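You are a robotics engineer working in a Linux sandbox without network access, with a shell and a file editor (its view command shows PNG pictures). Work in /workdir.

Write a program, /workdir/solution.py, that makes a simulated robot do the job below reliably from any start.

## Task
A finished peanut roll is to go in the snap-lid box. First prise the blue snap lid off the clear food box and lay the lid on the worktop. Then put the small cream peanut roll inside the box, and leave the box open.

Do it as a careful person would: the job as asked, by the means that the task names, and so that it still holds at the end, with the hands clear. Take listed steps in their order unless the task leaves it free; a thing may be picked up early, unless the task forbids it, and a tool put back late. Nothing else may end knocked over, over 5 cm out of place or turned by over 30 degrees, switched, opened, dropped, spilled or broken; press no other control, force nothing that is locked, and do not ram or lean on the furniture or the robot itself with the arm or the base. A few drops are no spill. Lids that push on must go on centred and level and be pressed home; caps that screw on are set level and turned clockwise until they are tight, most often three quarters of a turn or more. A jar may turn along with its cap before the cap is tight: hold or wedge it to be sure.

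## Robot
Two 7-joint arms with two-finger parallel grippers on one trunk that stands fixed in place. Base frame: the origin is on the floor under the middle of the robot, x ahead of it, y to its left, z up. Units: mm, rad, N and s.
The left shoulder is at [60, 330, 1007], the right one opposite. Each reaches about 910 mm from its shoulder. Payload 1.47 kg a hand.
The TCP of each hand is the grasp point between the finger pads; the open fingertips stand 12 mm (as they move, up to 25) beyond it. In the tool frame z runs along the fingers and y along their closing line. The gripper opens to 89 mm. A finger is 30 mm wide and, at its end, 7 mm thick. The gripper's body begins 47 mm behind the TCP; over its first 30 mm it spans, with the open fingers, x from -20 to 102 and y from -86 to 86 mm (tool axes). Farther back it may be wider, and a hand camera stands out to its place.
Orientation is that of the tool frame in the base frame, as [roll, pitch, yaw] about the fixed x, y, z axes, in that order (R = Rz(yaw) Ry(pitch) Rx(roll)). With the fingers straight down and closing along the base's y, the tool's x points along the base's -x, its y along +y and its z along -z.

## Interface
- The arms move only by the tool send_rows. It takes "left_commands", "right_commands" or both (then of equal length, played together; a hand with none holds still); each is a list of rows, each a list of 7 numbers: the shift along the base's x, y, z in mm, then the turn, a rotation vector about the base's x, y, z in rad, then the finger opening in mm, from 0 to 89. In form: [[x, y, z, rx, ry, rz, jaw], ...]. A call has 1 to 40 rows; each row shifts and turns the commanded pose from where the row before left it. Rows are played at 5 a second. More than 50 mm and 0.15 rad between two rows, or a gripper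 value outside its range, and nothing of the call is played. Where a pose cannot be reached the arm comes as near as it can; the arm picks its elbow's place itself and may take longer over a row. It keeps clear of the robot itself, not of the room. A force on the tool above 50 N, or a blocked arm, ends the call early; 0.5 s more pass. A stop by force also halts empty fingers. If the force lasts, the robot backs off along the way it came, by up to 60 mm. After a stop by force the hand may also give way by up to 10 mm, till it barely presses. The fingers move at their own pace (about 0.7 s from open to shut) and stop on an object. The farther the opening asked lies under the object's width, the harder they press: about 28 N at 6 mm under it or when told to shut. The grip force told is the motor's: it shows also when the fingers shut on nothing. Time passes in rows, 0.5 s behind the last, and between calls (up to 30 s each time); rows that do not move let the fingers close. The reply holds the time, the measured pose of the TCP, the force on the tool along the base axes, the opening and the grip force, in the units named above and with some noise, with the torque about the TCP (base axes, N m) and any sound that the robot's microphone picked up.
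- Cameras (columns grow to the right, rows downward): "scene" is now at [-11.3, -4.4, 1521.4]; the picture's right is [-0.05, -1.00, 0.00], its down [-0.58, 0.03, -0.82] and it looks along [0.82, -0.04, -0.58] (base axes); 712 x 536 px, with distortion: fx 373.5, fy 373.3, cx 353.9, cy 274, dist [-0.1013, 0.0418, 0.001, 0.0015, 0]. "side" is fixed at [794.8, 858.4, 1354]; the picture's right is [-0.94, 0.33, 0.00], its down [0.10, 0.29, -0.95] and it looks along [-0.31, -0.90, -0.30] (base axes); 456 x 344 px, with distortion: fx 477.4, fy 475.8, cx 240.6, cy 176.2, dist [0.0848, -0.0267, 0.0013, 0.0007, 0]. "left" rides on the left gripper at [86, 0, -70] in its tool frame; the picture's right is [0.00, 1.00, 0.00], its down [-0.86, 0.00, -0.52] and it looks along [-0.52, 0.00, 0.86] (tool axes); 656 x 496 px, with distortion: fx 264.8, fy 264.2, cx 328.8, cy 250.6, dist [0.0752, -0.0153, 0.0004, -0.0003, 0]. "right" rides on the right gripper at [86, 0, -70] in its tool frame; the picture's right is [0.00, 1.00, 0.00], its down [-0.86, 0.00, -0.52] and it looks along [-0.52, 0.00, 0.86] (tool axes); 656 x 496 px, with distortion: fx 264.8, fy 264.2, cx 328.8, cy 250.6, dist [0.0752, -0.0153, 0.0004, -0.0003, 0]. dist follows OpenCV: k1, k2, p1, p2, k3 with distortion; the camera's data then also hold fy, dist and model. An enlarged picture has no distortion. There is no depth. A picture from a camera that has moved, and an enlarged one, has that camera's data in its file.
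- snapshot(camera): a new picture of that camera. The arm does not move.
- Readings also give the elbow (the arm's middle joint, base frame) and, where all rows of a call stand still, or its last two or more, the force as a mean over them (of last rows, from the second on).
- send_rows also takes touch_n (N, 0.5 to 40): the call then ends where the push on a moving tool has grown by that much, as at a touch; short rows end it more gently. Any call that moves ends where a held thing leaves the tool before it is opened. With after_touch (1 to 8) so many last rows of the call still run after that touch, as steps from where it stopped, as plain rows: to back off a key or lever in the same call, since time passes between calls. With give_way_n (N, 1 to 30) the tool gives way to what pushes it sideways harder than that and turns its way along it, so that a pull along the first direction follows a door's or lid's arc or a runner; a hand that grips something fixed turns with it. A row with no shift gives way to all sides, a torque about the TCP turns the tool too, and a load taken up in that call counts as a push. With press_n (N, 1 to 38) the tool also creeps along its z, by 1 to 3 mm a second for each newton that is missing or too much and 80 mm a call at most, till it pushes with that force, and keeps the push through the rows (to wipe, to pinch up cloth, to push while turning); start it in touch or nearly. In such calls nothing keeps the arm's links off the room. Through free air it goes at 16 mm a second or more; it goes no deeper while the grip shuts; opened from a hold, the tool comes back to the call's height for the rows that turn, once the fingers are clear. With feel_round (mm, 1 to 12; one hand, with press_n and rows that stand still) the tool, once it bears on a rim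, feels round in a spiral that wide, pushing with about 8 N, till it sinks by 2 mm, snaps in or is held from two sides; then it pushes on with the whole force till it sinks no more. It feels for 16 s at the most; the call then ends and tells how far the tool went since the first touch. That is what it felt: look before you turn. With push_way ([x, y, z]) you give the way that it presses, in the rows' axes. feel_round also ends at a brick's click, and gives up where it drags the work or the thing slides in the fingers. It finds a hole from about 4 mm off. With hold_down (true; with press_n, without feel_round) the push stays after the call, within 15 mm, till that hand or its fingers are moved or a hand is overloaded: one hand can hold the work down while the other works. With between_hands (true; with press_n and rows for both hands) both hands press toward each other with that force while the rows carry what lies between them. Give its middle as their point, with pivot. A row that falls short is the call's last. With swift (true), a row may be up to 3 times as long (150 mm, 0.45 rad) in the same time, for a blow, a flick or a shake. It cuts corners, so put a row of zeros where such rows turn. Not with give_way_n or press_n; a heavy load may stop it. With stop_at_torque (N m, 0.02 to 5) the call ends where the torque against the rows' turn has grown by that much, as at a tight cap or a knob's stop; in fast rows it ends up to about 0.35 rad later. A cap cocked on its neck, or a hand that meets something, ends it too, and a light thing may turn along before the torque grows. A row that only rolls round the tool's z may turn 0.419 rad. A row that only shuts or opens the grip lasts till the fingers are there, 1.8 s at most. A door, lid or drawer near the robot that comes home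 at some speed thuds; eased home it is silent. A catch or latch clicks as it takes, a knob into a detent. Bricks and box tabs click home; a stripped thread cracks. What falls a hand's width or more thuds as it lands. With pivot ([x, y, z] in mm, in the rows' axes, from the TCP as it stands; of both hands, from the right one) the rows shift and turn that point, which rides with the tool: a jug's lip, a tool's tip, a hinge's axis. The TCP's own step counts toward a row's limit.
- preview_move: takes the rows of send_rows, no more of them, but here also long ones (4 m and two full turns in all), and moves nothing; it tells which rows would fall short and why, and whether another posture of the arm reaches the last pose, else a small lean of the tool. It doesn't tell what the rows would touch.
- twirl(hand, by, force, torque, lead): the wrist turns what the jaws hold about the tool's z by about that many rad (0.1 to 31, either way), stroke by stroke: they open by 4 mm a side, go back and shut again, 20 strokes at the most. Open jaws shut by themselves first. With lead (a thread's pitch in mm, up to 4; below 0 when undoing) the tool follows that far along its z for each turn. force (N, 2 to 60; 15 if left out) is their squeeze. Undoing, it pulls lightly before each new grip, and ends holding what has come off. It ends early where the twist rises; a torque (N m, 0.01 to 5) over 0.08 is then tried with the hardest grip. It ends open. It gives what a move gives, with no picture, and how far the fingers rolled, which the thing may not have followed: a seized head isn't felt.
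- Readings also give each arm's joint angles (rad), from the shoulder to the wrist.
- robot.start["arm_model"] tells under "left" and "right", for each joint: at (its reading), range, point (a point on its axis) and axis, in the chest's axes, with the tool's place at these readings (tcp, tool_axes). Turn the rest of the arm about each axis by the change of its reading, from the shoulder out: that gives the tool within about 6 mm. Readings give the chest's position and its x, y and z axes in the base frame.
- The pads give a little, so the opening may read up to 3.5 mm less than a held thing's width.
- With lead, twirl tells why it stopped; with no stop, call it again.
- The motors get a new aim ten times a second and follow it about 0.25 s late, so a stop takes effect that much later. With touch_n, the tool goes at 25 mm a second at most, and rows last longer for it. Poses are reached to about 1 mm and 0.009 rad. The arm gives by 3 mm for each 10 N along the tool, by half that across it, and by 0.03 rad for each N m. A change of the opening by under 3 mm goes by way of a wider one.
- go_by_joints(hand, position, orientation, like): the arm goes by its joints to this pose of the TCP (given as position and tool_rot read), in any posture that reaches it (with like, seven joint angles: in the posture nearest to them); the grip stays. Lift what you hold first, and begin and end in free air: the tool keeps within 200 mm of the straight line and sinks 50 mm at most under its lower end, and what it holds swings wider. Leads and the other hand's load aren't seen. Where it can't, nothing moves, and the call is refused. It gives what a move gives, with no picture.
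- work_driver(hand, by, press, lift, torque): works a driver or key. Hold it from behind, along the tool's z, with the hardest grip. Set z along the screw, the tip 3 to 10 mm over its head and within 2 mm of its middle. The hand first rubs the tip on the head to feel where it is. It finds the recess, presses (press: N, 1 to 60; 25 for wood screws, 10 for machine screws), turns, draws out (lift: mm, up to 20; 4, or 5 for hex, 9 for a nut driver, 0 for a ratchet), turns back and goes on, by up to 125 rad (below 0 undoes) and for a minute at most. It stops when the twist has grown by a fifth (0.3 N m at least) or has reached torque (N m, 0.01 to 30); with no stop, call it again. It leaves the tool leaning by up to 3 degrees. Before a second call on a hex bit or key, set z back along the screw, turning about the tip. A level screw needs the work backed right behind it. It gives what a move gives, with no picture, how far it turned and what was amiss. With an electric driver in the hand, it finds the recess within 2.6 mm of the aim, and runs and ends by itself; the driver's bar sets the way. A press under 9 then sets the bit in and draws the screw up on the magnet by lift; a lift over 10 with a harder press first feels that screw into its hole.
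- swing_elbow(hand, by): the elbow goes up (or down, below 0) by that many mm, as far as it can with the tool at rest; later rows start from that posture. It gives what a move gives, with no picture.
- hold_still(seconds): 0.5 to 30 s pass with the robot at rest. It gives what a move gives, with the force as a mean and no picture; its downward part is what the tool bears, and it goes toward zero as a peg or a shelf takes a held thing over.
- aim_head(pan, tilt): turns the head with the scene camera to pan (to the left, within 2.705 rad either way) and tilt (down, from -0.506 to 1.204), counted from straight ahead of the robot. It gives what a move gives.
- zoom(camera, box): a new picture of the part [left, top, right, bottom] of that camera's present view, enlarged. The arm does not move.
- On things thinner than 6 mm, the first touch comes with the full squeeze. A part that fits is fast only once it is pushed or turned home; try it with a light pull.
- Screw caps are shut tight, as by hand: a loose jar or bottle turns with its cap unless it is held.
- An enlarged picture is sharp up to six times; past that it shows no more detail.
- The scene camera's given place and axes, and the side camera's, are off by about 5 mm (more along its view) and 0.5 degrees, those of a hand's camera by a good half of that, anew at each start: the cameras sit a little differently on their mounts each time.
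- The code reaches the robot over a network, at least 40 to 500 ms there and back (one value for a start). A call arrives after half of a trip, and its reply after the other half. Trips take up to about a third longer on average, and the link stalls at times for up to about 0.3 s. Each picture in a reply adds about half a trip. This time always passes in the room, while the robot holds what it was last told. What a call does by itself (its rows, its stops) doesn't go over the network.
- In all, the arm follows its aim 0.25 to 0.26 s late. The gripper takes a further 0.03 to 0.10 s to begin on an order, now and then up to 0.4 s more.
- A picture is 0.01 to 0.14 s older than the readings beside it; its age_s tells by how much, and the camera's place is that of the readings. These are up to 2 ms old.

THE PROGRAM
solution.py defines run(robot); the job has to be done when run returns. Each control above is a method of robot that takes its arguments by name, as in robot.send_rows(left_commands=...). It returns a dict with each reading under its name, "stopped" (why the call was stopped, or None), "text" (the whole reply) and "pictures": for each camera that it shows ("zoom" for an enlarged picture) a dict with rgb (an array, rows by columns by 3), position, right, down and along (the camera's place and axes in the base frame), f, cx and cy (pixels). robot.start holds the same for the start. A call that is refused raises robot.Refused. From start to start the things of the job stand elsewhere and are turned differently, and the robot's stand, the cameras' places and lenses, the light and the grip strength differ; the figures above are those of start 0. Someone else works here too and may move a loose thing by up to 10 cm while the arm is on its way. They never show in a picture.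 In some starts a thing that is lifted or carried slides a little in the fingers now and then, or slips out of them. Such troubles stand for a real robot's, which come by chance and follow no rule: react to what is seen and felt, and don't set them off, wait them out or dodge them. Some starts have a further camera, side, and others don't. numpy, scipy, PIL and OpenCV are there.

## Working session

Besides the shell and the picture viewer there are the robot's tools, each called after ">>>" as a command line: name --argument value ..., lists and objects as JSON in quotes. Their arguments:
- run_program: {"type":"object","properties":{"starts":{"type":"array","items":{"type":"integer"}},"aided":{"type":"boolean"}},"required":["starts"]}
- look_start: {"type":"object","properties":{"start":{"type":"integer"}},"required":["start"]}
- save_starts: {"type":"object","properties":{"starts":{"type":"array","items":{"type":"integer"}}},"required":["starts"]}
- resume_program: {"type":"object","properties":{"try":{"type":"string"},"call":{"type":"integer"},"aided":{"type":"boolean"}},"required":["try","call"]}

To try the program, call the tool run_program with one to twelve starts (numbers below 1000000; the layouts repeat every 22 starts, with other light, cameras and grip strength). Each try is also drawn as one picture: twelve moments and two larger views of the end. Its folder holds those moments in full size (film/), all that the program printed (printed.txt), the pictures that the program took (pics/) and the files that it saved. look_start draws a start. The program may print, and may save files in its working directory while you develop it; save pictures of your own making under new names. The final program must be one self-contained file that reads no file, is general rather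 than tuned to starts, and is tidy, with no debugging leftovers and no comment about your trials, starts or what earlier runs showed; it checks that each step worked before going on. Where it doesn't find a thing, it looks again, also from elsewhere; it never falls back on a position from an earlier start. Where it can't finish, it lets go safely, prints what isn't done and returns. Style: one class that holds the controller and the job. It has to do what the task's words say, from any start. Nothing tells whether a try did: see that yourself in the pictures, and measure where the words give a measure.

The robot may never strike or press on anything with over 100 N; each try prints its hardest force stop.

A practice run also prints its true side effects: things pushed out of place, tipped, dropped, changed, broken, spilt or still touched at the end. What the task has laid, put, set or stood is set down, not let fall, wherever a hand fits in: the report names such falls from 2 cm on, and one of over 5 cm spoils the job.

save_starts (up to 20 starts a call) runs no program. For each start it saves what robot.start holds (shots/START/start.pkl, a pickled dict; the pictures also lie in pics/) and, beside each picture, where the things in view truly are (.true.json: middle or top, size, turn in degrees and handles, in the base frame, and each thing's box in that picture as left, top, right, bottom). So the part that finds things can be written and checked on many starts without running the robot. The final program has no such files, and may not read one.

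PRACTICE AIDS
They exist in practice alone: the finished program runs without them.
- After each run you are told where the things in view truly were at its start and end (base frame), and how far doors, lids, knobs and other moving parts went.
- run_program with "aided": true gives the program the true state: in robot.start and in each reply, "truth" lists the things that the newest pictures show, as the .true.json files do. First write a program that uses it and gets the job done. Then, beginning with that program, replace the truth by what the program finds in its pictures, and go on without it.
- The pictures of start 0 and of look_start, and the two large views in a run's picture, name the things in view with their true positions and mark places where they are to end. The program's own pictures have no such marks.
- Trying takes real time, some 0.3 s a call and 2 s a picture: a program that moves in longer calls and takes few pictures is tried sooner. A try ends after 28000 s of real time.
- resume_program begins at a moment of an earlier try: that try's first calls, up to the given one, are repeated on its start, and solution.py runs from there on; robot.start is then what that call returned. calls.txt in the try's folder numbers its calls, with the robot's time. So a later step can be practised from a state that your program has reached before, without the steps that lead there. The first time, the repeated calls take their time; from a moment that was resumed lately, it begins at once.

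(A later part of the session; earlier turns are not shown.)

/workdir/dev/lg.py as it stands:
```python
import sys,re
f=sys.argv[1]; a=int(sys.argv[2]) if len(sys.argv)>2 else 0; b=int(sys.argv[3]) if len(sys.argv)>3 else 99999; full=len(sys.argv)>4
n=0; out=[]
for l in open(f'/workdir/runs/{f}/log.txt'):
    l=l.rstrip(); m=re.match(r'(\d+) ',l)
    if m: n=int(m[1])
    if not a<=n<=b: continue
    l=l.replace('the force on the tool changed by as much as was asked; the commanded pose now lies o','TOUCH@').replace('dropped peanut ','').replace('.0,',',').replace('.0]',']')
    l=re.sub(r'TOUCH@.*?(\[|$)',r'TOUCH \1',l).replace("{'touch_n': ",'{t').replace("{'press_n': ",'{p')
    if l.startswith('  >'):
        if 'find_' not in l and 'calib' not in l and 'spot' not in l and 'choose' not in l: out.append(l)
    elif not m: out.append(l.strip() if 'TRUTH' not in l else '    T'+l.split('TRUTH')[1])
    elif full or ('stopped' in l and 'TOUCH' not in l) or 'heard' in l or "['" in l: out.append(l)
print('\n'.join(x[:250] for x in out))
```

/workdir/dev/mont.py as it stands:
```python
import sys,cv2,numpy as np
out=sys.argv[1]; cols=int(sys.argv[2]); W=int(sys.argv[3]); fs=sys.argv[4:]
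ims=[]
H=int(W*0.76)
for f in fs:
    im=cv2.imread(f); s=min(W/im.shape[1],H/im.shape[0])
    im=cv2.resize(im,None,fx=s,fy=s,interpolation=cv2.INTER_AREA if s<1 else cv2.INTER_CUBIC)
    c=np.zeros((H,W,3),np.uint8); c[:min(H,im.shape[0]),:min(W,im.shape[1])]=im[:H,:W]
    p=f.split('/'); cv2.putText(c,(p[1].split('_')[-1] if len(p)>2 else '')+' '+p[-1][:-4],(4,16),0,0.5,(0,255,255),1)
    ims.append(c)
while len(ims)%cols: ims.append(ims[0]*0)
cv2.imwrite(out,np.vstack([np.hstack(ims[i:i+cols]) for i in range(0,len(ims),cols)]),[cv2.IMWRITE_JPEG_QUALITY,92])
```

View /tmp/m.png

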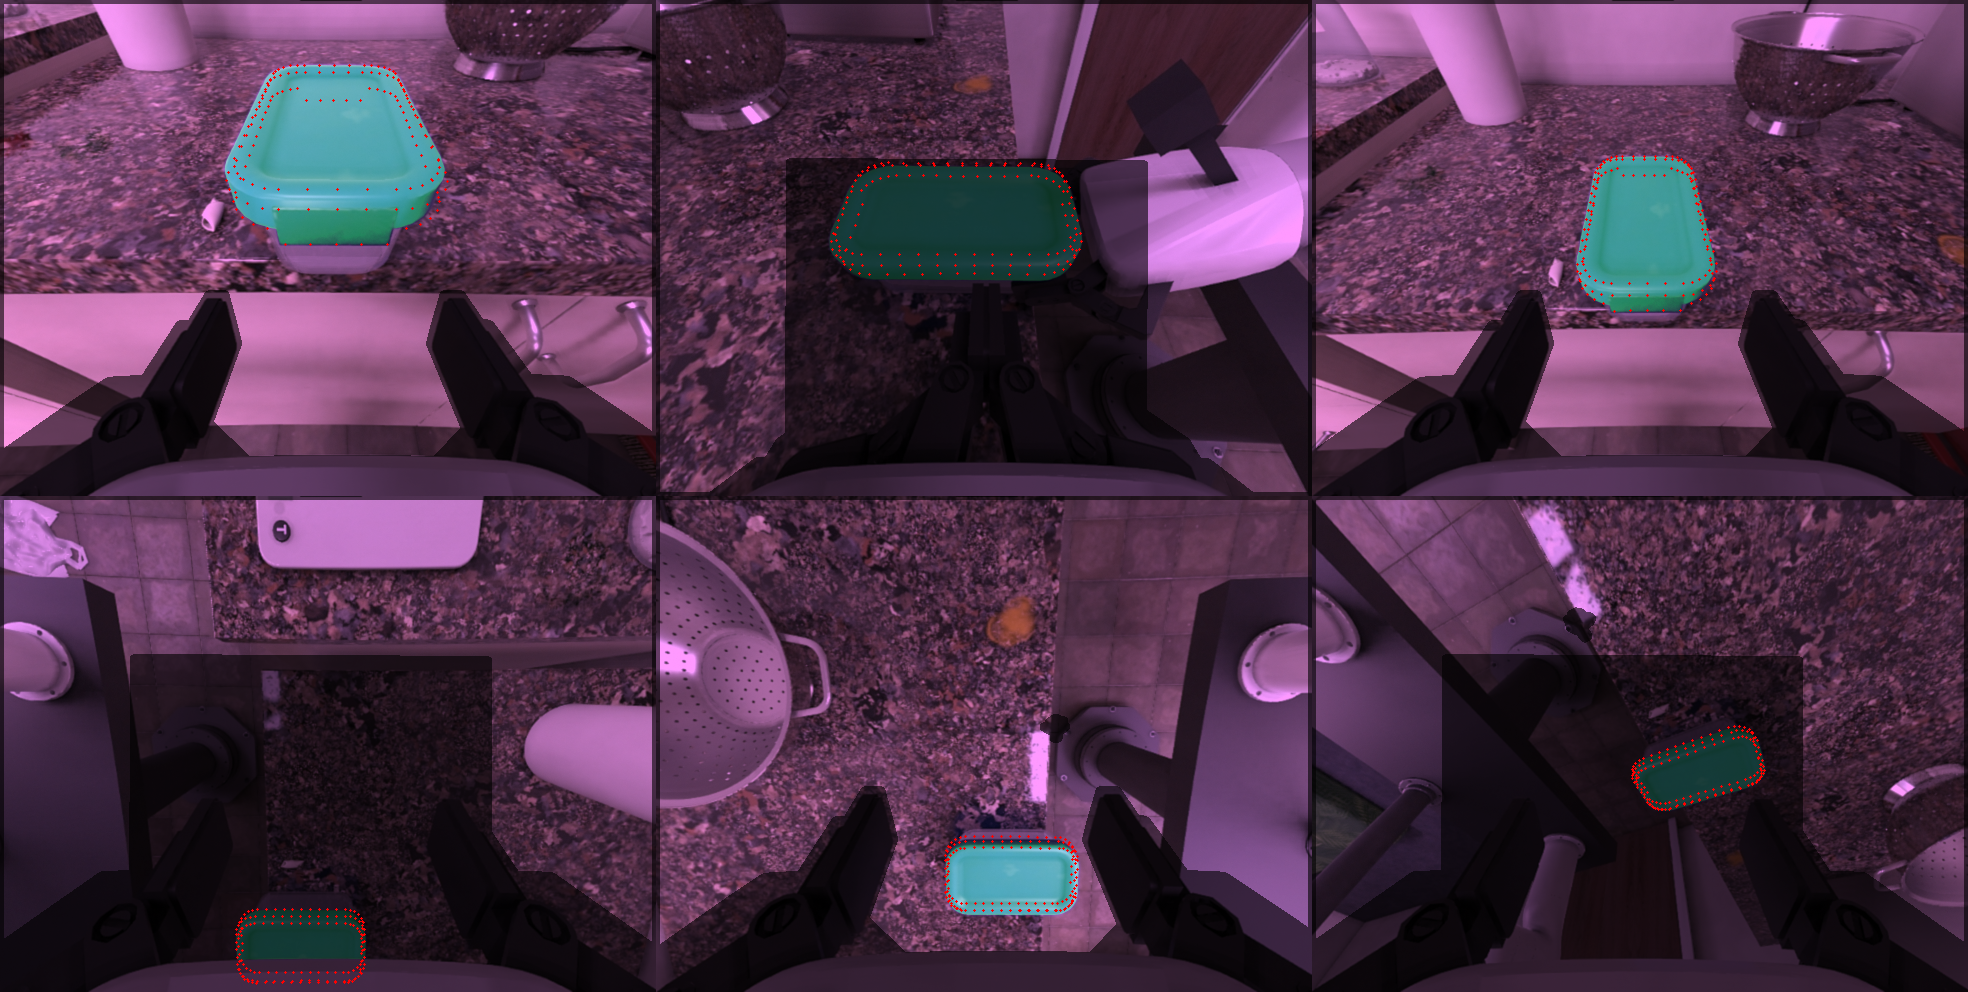

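```bash
cd /workdir && python3 dev/lg.py 014_start11 90 100 1; tail -5 runs/014_start11/calls.txt | cut -c1-400; echo; python3 dev/lg.py 014_start10 | cut -c1-220
```

```text
91 send 189.7 l [560.9, 230.5, 1153.2] F[0.8, -0.2, 0.1] w89.1/0.1 r [560.1, -229.4, 1154] F[0.5, 0.1, 0.3] w88.9/0.1
94 send 193.1 l [519.7, 121, 1153.8] F[1, 0, 0.3] w89.1/0.1 r [519.2, -119.9, 1155.3] F[0.8, 0.6, 0.2] w88.9/0.0
< find_lid [602.8, -46.6, -1, 48]
edge 462
97 send 197.7 l [471.2, 288.2, 1154.5] F[1, 0.2, 1.2] w89.1/0.1 r [471.3, -290.8, 1152.7] F[0.2, 0, 0.5] w88.9/0.0
  > hold_box
  > let_go
99 send 199.2 l [471.6, 287.7, 1154.5] F[0.03, 0.26, 0.01] w89.1/0.0 r [471.4, -290.7, 1152.5] F[-0.07, 0.14, -0.1] w88.9/0.0
< let_go None
94 193.1 s send_rows
95 193.4 s snapshot
96 194.0 s snapshot
97 197.7 s send_rows
98 199.2 s send_rows

    T 1 food box [600, -110, 900] 0.0 0
    T 1 roll [480, 167, 875] 81.0 6
    T 1 lid [600, -110, 929] 0.0 0
< calibrate None
top 871.6777439345798 {'left': [-2.3429, -0.7513, -2.8633, -0.0011, 0.0034, -0.0031], 'right': [-0.4073, 0.73, 1.9908, 0.0034, 0.0036, 0.0051]}
< find_lid [599.9, -110.1, -0.5, 52]
edge 460
  > hold_box
< find_lid [597.9, -111.6, 0.5, 52]
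< find_lid [600, -111.5, 0, 52]
    T 23 food box [601, -111, 900] 0.0 0
    T 23 lid [601, -111, 929] 0.0 0
< hold_box True
  > prise
< find_lid [600.5, -109.3, 0, 52]
    T 40 food box [601, -111, 901] 0.0 0
    T 40 lid [601, -111, 930] 0.0 0
41 send 75.7 l [581.7, -40, 918.5] F[0, 0.4, -0.9] w0.0/20.4   ['heard: pop']
    T 41 food box [601, -111, 900] 0.0 0
    T 41 lid [601, -111, 932] 0.0 1
    T 42 lid [601, -111, 931] 0.0 0
< prise True
< find_lid [600.6, -110.9, 0, 54]
edge 460
< pale_spots [[478, 166, 876.2], [605, -45, 876.2], [891, -450, 876.2], [533, -126, 876.2], [866, -433, 876.2], [695, 31, 876.2]]
  > measure_roll
< measure_roll None
  > measure_roll
< measure_roll None
  > measure_roll
< measure_roll None
  > measure_roll
< measure_roll None
  > measure_roll
< measure_roll None
  > measure_roll
< measure_roll None
< find_roll None
< find_lid [599.8, -110.6, 0.5, 53]
edge 464
< pale_spots [[478, 167, 876.2], [598, -143, 876.2], [636, -143, 876.2], [567, -143, 876.2], [606, -44, 876.2], [696, 32, 876.2]]
  > measure_roll
< measure_roll [479.6, 164.3, 81]
< find_roll [479.6, 164.3, 81]
  > carry_lid
< find_lid [600.4, -110.8, 0, 53]
< lid_spot [630.4, 109.2, 0, 9.5]
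    T 102 lid [601, -111, 931] -1.0 1
    T 103 food box [601, -111, 900] -1.0 0
    T 103 lid [602, -111, 931] -1.0 0
    T 104 food box [602, -110, 900] -1.0 0
    T 104 lid [602, -111, 952] -2.0 0
    T 105 lid [602, -1, 953] -1.0 1
    T 106 lid [632, 109, 953] 0.0 2
    T 107 lid [632, 109, 897] 0.0 2
    T 108 lid [632, 109, 889] 0.0 1
    T 109 lid [632, 109, 888] 0.0 0
< carry_lid None
< find_lid [631.3, 106.9, -0.5, 11.5]
edge 460
< find_box [600.9, -111.3, -1]
< pale_spots [[479, 169, 876.2], [891, -450, 876.2], [504, -58, 876.2], [479, 241, 876.2], [819, -473, 876.2], [866, -433, 876.2]]
  > measure_roll
< measure_roll None
  > measure_roll
< measure_roll None
  > measure_roll
< measure_roll None
  > measure_roll
< measure_roll None
  > measure_roll
< measure_roll None
  > measure_roll
< measure_roll None
< find_roll None
< find_lid [631.5, 107.2, -0.5, 11.5]
edge 460
< find_box [601.4, -111.3, 0]
< pale_spots [[478, 167, 876.2], [480, -301, 876.2], [706, 159, 876.2], [504, -59, 876.2], [600, 248, 876.2], [820, -474, 876.2]]
  > measure_roll
< measure_roll [479.7, 164.5, 83]
< find_roll [479.7, 164.5, 83]
  > pick_roll
< choose_grasp (np.float64(-1.9549948302388789), 'left', 12, (0, 0, 0))
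  > measure_roll
< measure_roll [479.9, 165.5, 84]
  > measure_roll
< measure_roll [479.7, 165.4, 84]
  > pinch
    T 170 roll [479, 167, 875] 84.0 7
    T 171 roll [480, 167, 875] 84.0 6
    T 172 roll [479, 167, 875] 84.0 6
178 send 277.8 l [479.1, 165, 896.3] F[0, -0.01, -0.03] w10.7/0.1  stopped in row 4 (left hand): the held thing left the tool; the commanded pose is now the measured one
    T 178 roll [480, 167, 875] 84.0 20
    T 179 roll [481, 167, 874] 84.0 38
    T 180 roll [479, 167, 874] 84.0 32
    T 181 roll [481, 167, 874] 84.0 54
    T 182 roll [479, 167, 874] 84.0 47
    T 183 roll [481, 167, 874] 84.0 67
    T 184 roll [479, 167, 874] 84.0 66
    T 185 roll [479, 167, 874] 84.0 67
    T 187 roll [480, 167, 874] 84.0 67
    T 188 roll [479, 167, 874] 84.0 69
    T 189 roll [479, 167, 874] 84.0 67
    T 190 roll [479, 167, 874] 84.0 65
< pinch True
    T 191 roll [479, 168, 890] 84.0 65
< pick_roll left
  > put_in_box
    T 192 roll [504, 113, 890] 84.0 65
    T 193 roll [504, 112, 954] 84.0 65
    T 194 roll [596, -108, 954] 90.0 53
    T 195 roll [597, -108, 955] 90.0 53
< find_box [600.9, -113.8, -0.5]
    T 196 roll [596, -110, 959] 90.0 53
    T 197 roll [613, -110, 900] 90.0 53
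    T 198 roll [614, -111, 886] 90.0 53
    T 199 roll [614, -112, 878] 89.0 67
< put_in_box True
< find_lid [631.5, 107.1, -0.5, 11.5]
edge 462
< find_box [600.9, -111.3, -1]
< pale_spots [[890, -446, 876.2], [504, -59, 876.2], [820, -473, 876.2], [614, -110, 876.2], [694, 29, 876.2], [479, 241, 876.2]]
  > measure_roll
< measure_roll [613.5, -109.7, -90]
< find_roll [613.5, -109.7, -90]
```

```bash
cd /workdir && python3 dev/lg.py 014_start13 | cut -c1-220
```

```text
    T 1 food box [600, -193, 900] 0.0 0
    T 1 roll [671, -101, 875] 113.0 6
    T 1 lid [600, -193, 929] 0.0 0
< calibrate None
top 871.2946136612139 {'left': [-1.8564, 0.0822, 3.4546, 0.0028, 0.0021, 0.0007], 'right': [1.8424, 1.1671, -4.906, -0.0006, -0.0017, 0.0079]}
< find_lid [600.3, -192.3, -0.5, 52]
edge 462
  > hold_box
< find_lid None
< hold_box False
< find_lid [600, -192.9, -0.5, 52]
edge 462
  > hold_box
< find_lid [599.6, -192.8, -1, 52]
< find_lid [594.2, -193.6, -0.5, 52]
< hold_box True
  > prise
< find_lid [600, -191.3, -1.5, 52]
    T 44 food box [600, -194, 900] 0.0 0
    T 44 lid [600, -194, 929] 0.0 0
< find_lid [597.2, -190.7, -0.5, 52]
    T 46 food box [600, -193, 900] 0.0 0
    T 46 lid [600, -193, 929] 0.0 0
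    T 57 food box [600, -193, 901] 0.0 0
    T 57 lid [600, -193, 930] 0.0 0
58 send 101.7 l [577.8, -121.3, 917.2] F[0.2, 0.1, 0.3] w0.0/16.8   ['heard: pop']
    T 58 food box [600, -193, 900] 0.0 0
    T 58 lid [600, -193, 931] 0.0 0
    T 59 lid [600, -194, 931] 0.0 0
< prise True
< find_lid [599.1, -193.1, 0, 53]
edge 462
< pale_spots [[670, -102, 875.8], [541, -147, 875.8], [606, -93, 875.8], [596, -137, 875.8], [696, -14, 875.8], [488, 239, 875.8]]
  > measure_roll
< measure_roll None
  > measure_roll
< measure_roll None
  > measure_roll
< measure_roll None
  > measure_roll
< measure_roll None
  > measure_roll
< measure_roll None
  > measure_roll
< measure_roll None
< find_roll None
< find_lid [599.1, -193.4, 0.5, 53]
edge 464
< pale_spots [[671, -105, 875.8], [607, -92, 875.8], [541, -146, 875.8], [597, -137, 875.8], [697, -13, 875.8], [602, 200, 875.8]]
  > measure_roll
< measure_roll None
  > measure_roll
< measure_roll None
  > measure_roll
< measure_roll None
  > measure_roll
< measure_roll None
  > measure_roll
< measure_roll None
  > measure_roll
< measure_roll None
< find_roll None
  > carry_lid
< find_lid [600, -194.5, -0.5, 53]
< lid_spot [602, 35.5, -0.5, 9.5]
    T 138 food box [600, -194, 900] 0.0 0
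    T 139 food box [600, -194, 900] -1.0 0
    T 139 lid [601, -194, 931] -1.0 0
    T 140 lid [601, -194, 951] -1.0 0
    T 141 lid [602, -84, 951] 0.0 0
    T 142 lid [602, 35, 952] 0.0 0
    T 143 lid [603, 36, 895] 0.0 0
    T 144 lid [603, 35, 889] 0.0 0
    T 145 lid [603, 35, 888] 0.0 0
< carry_lid None
< find_lid [602.9, 34.2, 0.5, 11.5]
edge 462
< find_box [600, -194.5, -1.5]
< pale_spots [[670, -101, 875.8], [487, 239, 875.8], [504, -102, 875.8], [575, -58, 875.8], [540, -146, 875.8], [601, 199, 875.8]]
  > measure_roll
< measure_roll None
  > measure_roll
< measure_roll None
  > measure_roll
< measure_roll None
  > measure_roll
< measure_roll None
  > measure_roll
< measure_roll None
  > measure_roll
< measure_roll None
< find_roll None
< find_lid [602.6, 34.8, 0, 11.5]
edge 464
< find_box [600.5, -194, 0]
< pale_spots [[670, -102, 875.8], [602, 200, 875.8], [486, 219, 875.8], [880, 33, 875.8], [576, -58, 875.8], [503, 261, 875.8]]
  > measure_roll
< measure_roll None
  > measure_roll
< measure_roll None
  > measure_roll
< measure_roll None
  > measure_roll
< measure_roll None
  > measure_roll
< measure_roll None
  > measure_roll
< measure_roll None
< find_roll None
  > let_go
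< let_go None
```

```bash
cd /workdir && python3 dev/lg.py 014_start10 160 200 1 | cut -c1-200; echo; python3 dev/lg.py 014_start0 90 130 1 | cut -c1-200 | grep -A40 pinch | head -50; cat runs/014_start10/printed.txt | tail
```

```text
162 send 252.9 l [478.4, 164.4, 943.9] F[0.9, -0.2, -0.4] w28.2/0.1 {t4}
  > measure_roll
< measure_roll [479.7, 165.4, 84]
165 send 255.4 l [477.7, 164.1, 914.2] F[0.4, 0.8, -0.3] w28.2/0.1
166 send 256.6 l [480.5, 165.5, 913] F[0.2, 0.2, 0.1] w28.2/0.1
167 send 260.4 l [479.4, 165.1, 895] F[0.5, 0.1, 0.4] w28.2/0.1 {t2} stopped in row 14 (left hand): TOUCH 
168 send 261.9 l [479.1, 165, 896.3] F[-0.5, 0.5, 0.1] w18.5/0.0
  > pinch
169 send 263.4 l [479.1, 165, 896.2] F[0.1, -0.08, -0.06] w15.1/0.1
170 send 265.0 l [479.1, 165, 896.2] F[-0.16, -0.15, 0.18] w11.7/0.2
    T 170 roll [479, 167, 875] 84.0 7
171 send 266.6 l [479.1, 165, 896.2] F[-0.02, -0.11, 0.15] w15.5/0.1
    T 171 roll [480, 167, 875] 84.0 6
172 send 268.1 l [479.1, 165, 896.2] F[0.36, -0.08, 0.02] w11.7/0.1
    T 172 roll [479, 167, 875] 84.0 6
173 send 269.7 l [479.1, 165, 896.2] F[-0.15, 0.03, -0.08] w14.3/0.0
174 send 271.2 l [479.1, 165, 896.2] F[-0.06, 0.12, -0.01] w11.0/0.8
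175 send 272.8 l [479.1, 165, 896.2] F[0.07, -0.2, -0.17] w13.9/0.0
176 send 274.3 l [479.1, 165, 896.2] F[-0.08, 0.16, 0.07] w10.6/0.9
177 send 275.9 l [479.1, 165, 896.2] F[-0.08, -0.15, 0.01] w13.3/0.0
178 send 277.8 l [479.1, 165, 896.3] F[0, -0.01, -0.03] w10.7/0.1  stopped in row 4 (left hand): the held thing left the tool; the commanded pose is now the measured one
    T 178 roll [480, 167, 875] 84.0 20
179 send 279.4 l [479.1, 165, 896.3] F[-0.02, -0.14, 0.01] w13.2/0.1
    T 179 roll [481, 167, 874] 84.0 38
180 send 281.0 l [479.1, 165, 896.3] F[0.05, 0.24, 0.18] w9.1/0.7
    T 180 roll [479, 167, 874] 84.0 32
181 send 282.7 l [479.1, 165, 896.3] F[0.09, -0.05, -0.08] w12.8/0.0
    T 181 roll [481, 167, 874] 84.0 54
182 send 284.3 l [479.1, 165, 896.3] F[0.11, -0.03, 0.1] w8.7/1.5
    T 182 roll [479, 167, 874] 84.0 47
183 send 286.0 l [479.1, 165, 896.3] F[0, -0.1, 0.03] w12.3/0.1
    T 183 roll [481, 167, 874] 84.0 67
184 send 287.6 l [479.1, 165, 896.3] F[0.02, 0.21, -0.08] w9.6/0.2
    T 184 roll [479, 167, 874] 84.0 66
185 send 289.2 l [479.1, 165, 896.3] F[-0.01, -0.12, -0.3] w12.5/0.1
    T 185 roll [479, 167, 874] 84.0 67
186 send 290.9 l [479.1, 165, 896.3] F[0.15, -0.1, 0.07] w8.6/1.3
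187 send 292.5 l [479.1, 165, 896.3] F[0.36, -0.31, -0.03] w11.5/0.1
    T 187 roll [480, 167, 874] 84.0 67
188 send 294.0 l [479.1, 165, 896.3] F[0.14, 0.01, -0.09] w8.1/1.7
    T 188 roll [479, 167, 874] 84.0 69
189 send 295.6 l [479.1, 165, 896.3] F[-0.06, -0.04, -0.1] w11.9/0.0
    T 189 roll [479, 167, 874] 84.0 67
190 send 297.4 l [479.1, 165, 896.3] F[-0.01, -0.12, 0.07] w8.6/2.7
    T 190 roll [479, 167, 874] 84.0 65
< pinch True
191 send 298.9 l [478.9, 166.3, 911.3] F[0.2, 0, 0.3] w8.6/2.6
    T 191 roll [479, 168, 890] 84.0 65
< pick_roll left
  > put_in_box
192 send 300.7 l [503.7, 111.3, 911.7] F[0.3, 0, 0] w8.6/3.5
    T 192 roll [504, 113, 890] 84.0 65
193 send 302.4 l [504, 110.1, 975.7] F[0.2, -0.1, -0.1] w8.6/2.2
    T 193 roll [504, 112, 954] 84.0 65
194 send 304.7 l [591.9, -109.8, 974.9] F[-0.7, -0.1, 0] w8.6/2.9
    T 194 roll [596, -108, 954] 90.0 53
    T 195 roll [597, -108, 955] 90.0 53
< find_box [600.9, -113.8, -0.5]
196 send 306.4 l [592, -111.6, 980] F[-1, -0.5, -0.6] w8.6/3.2
    T 196 roll [596, -110, 959] 90.0 53
197 send 309.8 l [608.3, -112.5, 921.1] F[0, 0.3, -0.3] w8.6/3.1 {t3}
    T 197 roll [613, -110, 900] 90.0 53
198 send 312.1 l [609.8, -113, 907.4] F[1, -0.4, 0.4] w8.6/2.8 {t2}
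    T 198 roll [614, -111, 886] 90.0 53
199 send 313.9 l [609.7, -113, 907.2] F[-0.04, 0.11, 0.26] w15.9/0.1
    T 199 roll [614, -112, 878] 89.0 67
200 send 316.2 l [593.2, -113.7, 981.7] F[1.1, -0.4, -0.8] w15.9/0.1
< put_in_box True

  > pinch
97 send 182.1 l [510.9, 68.3, 895.9] F[0.1, -0.01, 0.13] w15.5/0.0
98 send 184.0 l [510.9, 68.3, 895.9] F[0.05, -0.01, -0.05] w11.7/0.1
    T 98 roll [510, 70, 875] 114.0 6
99 send 185.8 l [510.9, 68.3, 895.9] F[0.07, 0.31, 0.03] w15.9/0.1
100 send 187.5 l [510.9, 68.3, 895.9] F[0.09, -0.07, 0.11] w11.5/0.1
101 send 189.2 l [510.9, 68.3, 895.9] F[-0.06, -0.04, -0.13] w14.4/0.0
102 send 190.9 l [510.9, 68.3, 895.9] F[-0.09, 0.17, -0.23] w10.7/1.0
103 send 192.5 l [510.9, 68.3, 895.9] F[-0.1, -0.18, 0] w13.4/0.1
104 send 194.2 l [510.9, 68.3, 895.9] F[-0.14, 0.09, -0.07] w10.3/1.5
    T 104 roll [510, 70, 875] 114.0 5
105 send 195.8 l [510.9, 68.3, 895.9] F[0.02, -0.09, 0.22] w14.4/0.0
    T 105 roll [510, 70, 875] 114.0 6
106 send 197.5 l [510.9, 68.3, 895.9] F[-0.03, 0.27, 0.08] w9.3/7.2
< pinch True
107 send 199.1 l [510.7, 67.5, 911.6] F[0.7, -0.4, -1] w9.3/7.5
    T 107 roll [510, 69, 890] 114.0 6
< pick_roll left
  > put_in_box
108 send 201.2 l [538.1, -5.6, 910.8] F[0, -0.3, 0.1] w9.3/6.9
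    T 108 roll [537, -4, 890] 114.0 6
109 send 203.0 l [537, -6.2, 975.2] F[0.8, -0.4, -0.7] w9.3/6.5
    T 109 roll [536, -5, 954] 114.0 6
110 send 205.4 l [588.8, -170.9, 981.8] F[0.1, -1.2, 0.6] w9.3/7.2
    T 110 roll [593, -172, 961] 90.0 20
    T 111 roll [594, -171, 961] 90.0 20
< find_box [601.2, -180.1, -1.5]
112 send 207.3 l [589.9, -171.5, 981.3] F[-0.4, -0.1, -0.3] w9.3/7.7
    T 112 roll [594, -172, 960] 90.0 20
113 send 210.8 l [603.5, -181.3, 919.2] F[-0.1, -0.3, 0] w9.3/7.3 {t3}
    T 113 roll [608, -182, 898] 90.0 20
114 send 213.5 l [606.4, -182.8, 906.7] F[-0.8, -0.1, -0.5] w9.3/6.8 {t2}
    T 114 roll [611, -184, 886] 90.0 20
115 send 215.3 l [606.5, -183.1, 905.8] F[0.1, 0.07, -0.02] w18.7/0.0
    T 115 roll [613, -184, 879] 92.0 6
116 send 217.8 l [589.8, -172.9, 980.6] F[-0.1, 0.6, -0.4] w18.7/0.1
< put_in_box True
117 send 220.0 l [589.1, -171.5, 1033.7] F[-0.2, -0.1, -0.1] w18.7/0.1 r [468.5, -329.9, 1128.7] F[0, 0.7, 0.2] w88.9/0.0
118 send 224.5 l [499.4, 297.9, 1128.3] F[0.1, -0.9, 0.4] w88.5/0.1 r [499.5, -299.3, 1128.2] F[-0.4, 0, 0.7] w88.9/0.0
121 send 227.7 l [559.3, 229.6, 1128.8] F[0.6, -0.3, -0.4] w88.5/0.0 r [558.8, -229.9, 1128.8] F[-1, 0, -0.4] w88.9/0.0
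124 send 231.0 l [519.8, 119.7, 1127.8] F[0.3, 0.3, -0.3] w88.5/0.0 r [518.4, -119.8, 1128.6] F[-0.2, 1.1, 0.2] w88.9/0.0
< find_lid [664.8, 0.8, 0.5, 11.5]
edge 464
< find_box [601.7, -178.6, -0.5]
< pale_spots [[489, 248, 876], [615, -179, 876], [505, -57, 876], [551, -113, 876], [821, -473, 876], [601, 248, 876]]
127 send 238.2 l [468.2, 330.6, 1126.9] F[0.6, -1.1, 1.1] w88.5/0.0
128 send 240.2 r [570.4, -144, 1128.6] F[0, 0.5, 0] w88.9/0.0
  > measure_roll
< measure_roll [614.3, -183.8, -90]
< find_roll [614.3, -183.8, -90]
Done: the lid lies on the worktop and the roll is in the open box.
```

```bash
cd /workdir && grep -rh "heard" runs/*/log.txt runs/*/printed.txt 2>/dev/null | grep -o "heard[^']*" | sort | uniq -c; sed -n 165,200p runs/014_start10/calls.txt | tr '\n' ';'; cat > solution.py <<'E'
def run(robot):
    print(robot.start['text'][-400:])
E
```

```text
      1 heard
     10 heard: pop
      1 heard: pop", 
165 255.4 s send_rows;166 256.6 s send_rows;167 260.4 s send_rows;168 261.9 s send_rows;169 263.4 s send_rows;170 265.0 s send_rows;171 266.6 s send_rows;172 268.1 s send_rows;173 269.7 s send_rows;174 271.2 s send_rows;175 272.8 s send_rows;176 274.3 s send_rows;177 275.9 s send_rows;178 277.8 s send_rows;179 279.4 s send_rows;180 281.0 s send_rows;181 282.7 s send_rows;182 284.3 s send_rows;183 286.0 s send_rows;184 287.6 s send_rows;185 289.2 s send_rows;186 290.9 s send_rows;187 292.5 s send_rows;188 294.0 s send_rows;189 295.6 s send_rows;190 297.4 s send_rows;191 298.9 s send_rows;192 300.7 s send_rows;193 302.4 s send_rows;194 304.7 s send_rows;195 305.0 s snapshot;196 306.4 s send_rows;197 309.8 s send_rows;198 312.1 s send_rows;199 313.9 s send_rows;200 316.2 s send_rows;
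```

>>> resume_program --try "014_start10" --call 190

```text
start 10: the program ran to its end; ended at 295 s after 0 calls; force stops 0; side effects: none; picture: runs/015_start10/film.png
truly, at the start (base frame, mm): food box middle [600.0, -110.0, 900.0], turned 0.0 degrees; frying cupboard worktop top [758.0, -280.0, 870.0], turned -90.0 degrees; dropped peanut roll middle [480.0, 167.0, 875.0], turned 81.0 degrees; lid middle [600.0, -110.0, 929.0], turned 0.0 degrees; kitchen scale tare button middle [512.0, 445.0, 929.0], slid to -0.0 (shut 0.0, open 2.0)
truly, at the end (base frame, mm): food box middle [601.0, -111.0, 900.0], turned -1.0 degrees; frying cupboard worktop top [758.0, -280.0, 870.0], turned -90.0 degrees; dropped peanut roll middle [480.0, 167.0, 875.0], turned 81.0 degrees; lid middle [632.0, 108.0, 888.0], turned 1.0 degrees; left frying cupboard door middle [507.0, 19.0, 490.0], turned to 0.0 degrees (shut 0.0, open 108.0); kitchen scale tare button middle [512.0, 445.0, 929.0], slid to -0.0 (shut 0.0, open 2.0)
truly, parts that move: kitchen scale tare button slides from 0 (shut) to 2 (open) mm: -0 at the start, -0 to -0 on the way, -0 at the end; left frying cupboard door turns from 0 (shut) to 108 (open) degrees: 0 at the start, 0 to 0 on the way, 0 at the end; deep fryer heat dial turns from 270 (shut) to 0 (open) degrees: 270 at the start, 270 to 270 on the way, 270 at the end
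 0.22, 0.35]
right_torque: [-0.02, 0.02, 0.01]
right_gripper_width: 89.0
right_finger_force: 0.0
right_joint angles: [0.428, -0.339, -0.157, 1.826, 0.194, 1.527, 2.377]
right_elbow: [19.5, -359.1, 1301.4]
left joints allow a turn about the tool's z of: [5.585, -0.524]
chest position: [-0.2, -0.0, 1007.0]
chest axes: [[1.0, 0.0, 0.0], [0.0, 1.0, 0.0], [0.0, 0.0, 1.0]]
head pan, tilt: [0.012, 0.735]
```

```bash
cd /workdir && ls runs/014_start10/pics | grep zoom.png | tr '\n' ' '; ls runs/014_start10/film; cd runs/014_start10/pics; python3 ../../../dev/mont.py /tmp/m.png 3 600 $(ls *zoom.png | tail -4) $(ls *_left.png | tail -5 | head -2)
```

```text
077_zoom.png 082_zoom.png 086_zoom.png 091_zoom.png 096_zoom.png 100_zoom.png 115_zoom.png 149_zoom.png 153_zoom.png 157_zoom.png 162_zoom.png 166_zoom.png 171_zoom.png 185_zoom.png 190_zoom.png 194_zoom.png 249_zoom.png 00_0s.png
01_18s.png
02_48s.png
03_67s.png
04_86s.png
05_107s.png
06_137s.png
07_165s.png
08_199s.png
09_238s.png
10_296s.png
11_336s.png
```

View /tmp/m.png

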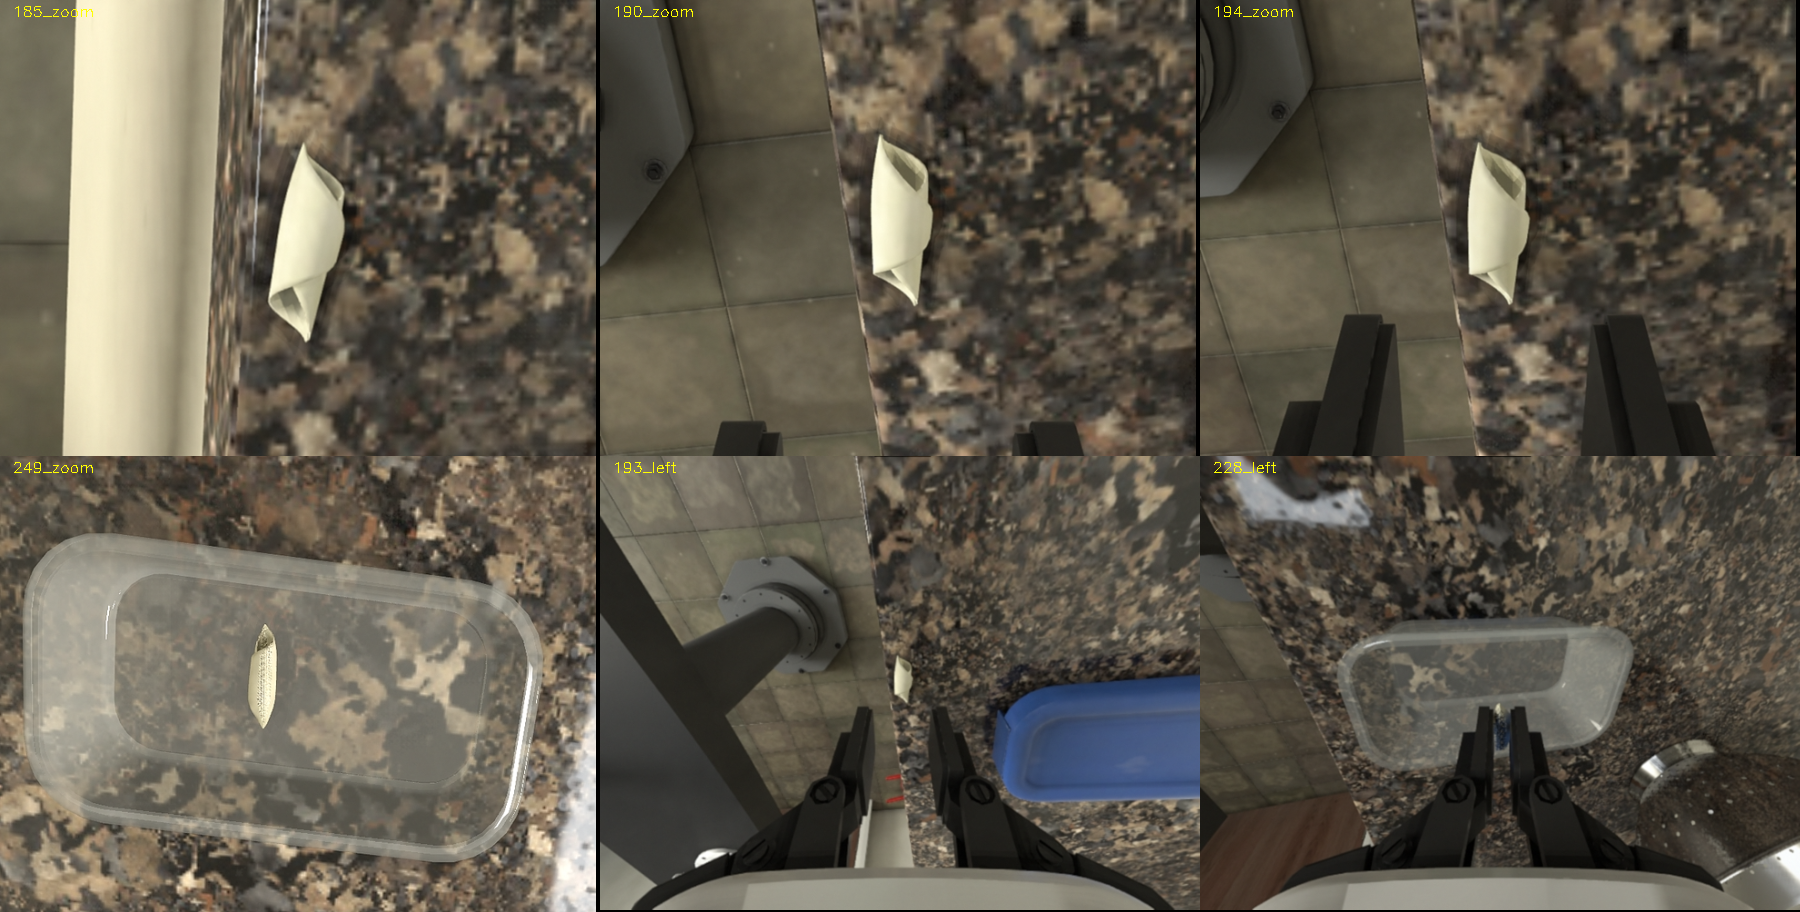

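```bash
cd /workdir && cat > dev/exp.py <<'E'
import numpy as np
def run(robot):
    H='left'
    def go(d,jaw,n=1,rest=3,**k):
        r=robot.send_rows(**{H+'_commands':[[d[0]/n,d[1]/n,d[2]/n,0,0,0,float(jaw)]]*n+[[0,0,0,0,0,0,float(jaw)]]*rest},**k)
        t=[(x['centre'],x['yaw'],x['tilt'])+tuple(v for k,v in x.items() if k not in('name','centre','yaw','tilt','size','box','boxes')) for x in r.get('truth',[]) if 'peanut' in x['name']]
        print(round(jaw,1),r[H+'_position'],r[H+'_gripper_width'],r[H+'_finger_force'],t,(r['stopped'] or '')[:60],[l for l in r['text'].split('\n') if 'heard' in l])
        return r
    Z=(0,0,0)
    print([x for x in robot.start.get('truth',[]) if 'peanut' in x['name']])
#BODY
E
cat > dev/x.sh <<'E'
cd /workdir; python3 - "$1" <<'P'
import sys
open('solution.py','w').write(open('dev/exp.py').read().replace('#BODY','\n'.join('    '+l for l in sys.argv[1].split('\n'))))
P
E
sh dev/x.sh "for o in np.arange(11.5,7,-0.4):
    go(Z,o+4)
    if go(Z,o)['left_finger_force']>2: break
go(Z,18)"
```

```text
(no output)
```

>>> resume_program --try "014_start10" --call 168 --aided true

```text
start 10: the program ran to its end; ended at 300 s after 25 calls; force stops 0; side effects: none; picture: runs/016_start10/film.png
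truly, at the start (base frame, mm): food box middle [600.0, -110.0, 900.0], turned 0.0 degrees; frying cupboard worktop top [758.0, -280.0, 870.0], turned -90.0 degrees; dropped peanut roll middle [480.0, 167.0, 875.0], turned 81.0 degrees; lid middle [600.0, -110.0, 929.0], turned 0.0 degrees; kitchen scale tare button middle [512.0, 445.0, 929.0], slid to -0.0 (shut 0.0, open 2.0)
truly, at the end (base frame, mm): food box middle [601.0, -111.0, 900.0], turned -1.0 degrees; frying cupboard worktop top [758.0, -280.0, 870.0], turned -90.0 degrees; dropped peanut roll middle [480.0, 167.0, 875.0], turned 81.0 degrees; lid middle [632.0, 108.0, 888.0], turned 1.0 degrees; left frying cupboard door middle [507.0, 19.0, 490.0], turned to 0.0 degrees (shut 0.0, open 108.0); kitchen scale tare button middle [512.0, 445.0, 929.0], slid to -0.0 (shut 0.0, open 2.0)
truly, parts that move: kitchen scale tare button slides from 0 (shut) to 2 (open) mm: -0 at the start, -0 to -0 on the way, -0 at the end; left frying cupboard door turns from 0 (shut) to 108 (open) degrees: 0 at the start, 0 to 0 on the way, 0 at the end; deep fryer heat dial turns from 270 (shut) to 0 (open) degrees: 270 at the start, 270 to 270 on the way, 270 at the end
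[{'name': 'dropped peanut roll', 'centre': [480.0, 167.0, 875.0], 'size': [37.0, 12.0, 9.0], 'yaw': 81.0, 'tilt': 6, 'foot_top_z': [869.0, 880.0]}]
15.5 [450.7, 35.4, 897.0] 15.2 0.1 [([480.0, 167.0, 875.0], 81.0, 6, [869.0, 880.0])]  []
11.5 [450.7, 35.4, 896.9] 11.3 0.0 [([480.0, 167.0, 875.0], 81.0, 6, [869.0, 880.0])]  []
15.1 [450.7, 35.4, 896.9] 15.1 0.0 [([480.0, 167.0, 875.0], 81.0, 6, [869.0, 880.0])]  []
11.1 [450.7, 35.4, 896.9] 11.3 0.0 [([480.0, 167.0, 875.0], 81.0, 6, [869.0, 880.0])]  []
14.7 [450.7, 35.4, 896.9] 14.6 0.1 [([480.0, 167.0, 875.0], 81.0, 6, [869.0, 880.0])]  []
10.7 [450.7, 35.4, 896.9] 10.4 0.1 [([480.0, 167.0, 875.0], 81.0, 6, [869.0, 880.0])]  []
14.3 [450.7, 35.4, 896.9] 14.4 0.1 [([480.0, 167.0, 875.0], 81.0, 6, [869.0, 880.0])]  []
10.3 [450.7, 35.4, 896.9] 10.4 0.1 [([480.0, 167.0, 875.0], 81.0, 6, [869.0, 880.0])]  []
13.9 [450.7, 35.4, 896.9] 14.4 0.1 [([480.0, 167.0, 875.0], 81.0, 6, [869.0, 880.0])]  []
9.9 [450.7, 35.3, 896.9] 10.4 0.0 [([480.0, 167.0, 875.0], 81.0, 6, [869.0, 880.0])]  []
13.5 [450.7, 35.4, 896.9] 13.2 0.0 [([480.0, 167.0, 875.0], 81.0, 6, [869.0, 880.0])]  []
9.5 [450.7, 35.4, 896.9] 8.4 0.0 [([480.0, 167.0, 875.0], 81.0, 6, [869.0, 880.0])]  []
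13.1 [450.7, 35.4, 896.9] 12.3 0.0 [([480.0, 167.0, 875.0], 81.0, 6, [869.0, 880.0])]  []
9.1 [450.7, 35.4, 896.9] 8.4 0.0 [([480.0, 167.0, 875.0], 81.0, 6, [869.0, 880.0])]  []
12.7 [450.7, 35.4, 896.9] 12.4 0.0 [([480.0, 167.0, 875.0], 81.0, 6, [869.0, 880.0])]  []
8.7 [450.7, 35.4, 896.9] 8.6 0.1 [([480.0, 167.0, 875.0], 81.0, 6, [869.0, 880.0])]  []
12.3 [450.7, 35.4, 896.9] 12.0 0.0 [([480.0, 167.0, 875.0], 81.0, 6, [869.0, 880.0])]  []
8.3 [450.7, 35.4, 896.9] 8.4 0.2 [([480.0, 167.0, 875.0], 81.0, 6, [869.0, 880.0])]  []
11.9 [450.7, 35.4, 896.9] 12.0 0.0 [([480.0, 167.0, 875.0], 81.0, 6, [869.0, 880.0])]  []
7.9 [450.7, 35.4, 896.9] 7.1 0.1 [([480.0, 167.0, 875.0], 81.0, 6, [869.0, 880.0])]  []
11.5 [450.7, 35.4, 896.9] 11.4 0.0 [([480.0, 167.0, 875.0], 81.0, 6, [869.0, 880.0])]  []
7.5 [450.7, 35.4, 896.9] 7.6 0.1 [([480.0, 167.0, 875.0], 81.0, 6, [869.0, 880.0])]  []
11.1 [450.7, 35.4, 896.9] 10.9 0.1 [([480.0, 167.0, 875.0], 81.0, 6, [869.0, 880.0])]  []
7.1 [450.7, 35.4, 896.9] 7.5 0.1 [([480.0, 167.0, 875.0], 81.0, 6, [869.0, 880.0])]  []
18 [450.7, 35.4, 896.9] 17.7 0.0 [([480.0, 167.0, 875.0], 81.0, 6, [869.0, 880.0])]  []
```

```bash
cd /workdir && grep -rl "broken" runs/*/*.txt runs/*/*.json 2>/dev/null | head; ls runs/014_start10 | grep -v pkl; ls runs; cat shots/0/*scene*.true.json 2>/dev/null | head -c 1500; ls shots/0 shots/0/pics
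```

```text
calls.txt
film
film.png
log.txt
pics
printed.txt
solution.py
002_start0
003_start0
004_start0
005_start0
006_start0
007_start0
008_start0
009_start0
010_start0
011_start0
011_start10
011_start11
011_start13
011_start15
011_start16
011_start17
011_start19
011_start2
011_start6
011_start7
011_start8
012_start0
013_start0
013_start17
013_start2
014_start0
014_start10
014_start11
014_start13
014_start16
014_start17
015_start10
016_start10
shots/0:
pics
start.pkl

shots/0/pics:
000_left.json
000_left.png
000_left.true.json
000_right.json
000_right.png
000_right.true.json
000_scene.json
000_scene.png
000_scene.true.json
000_side.json
000_side.png
000_side.true.json
```

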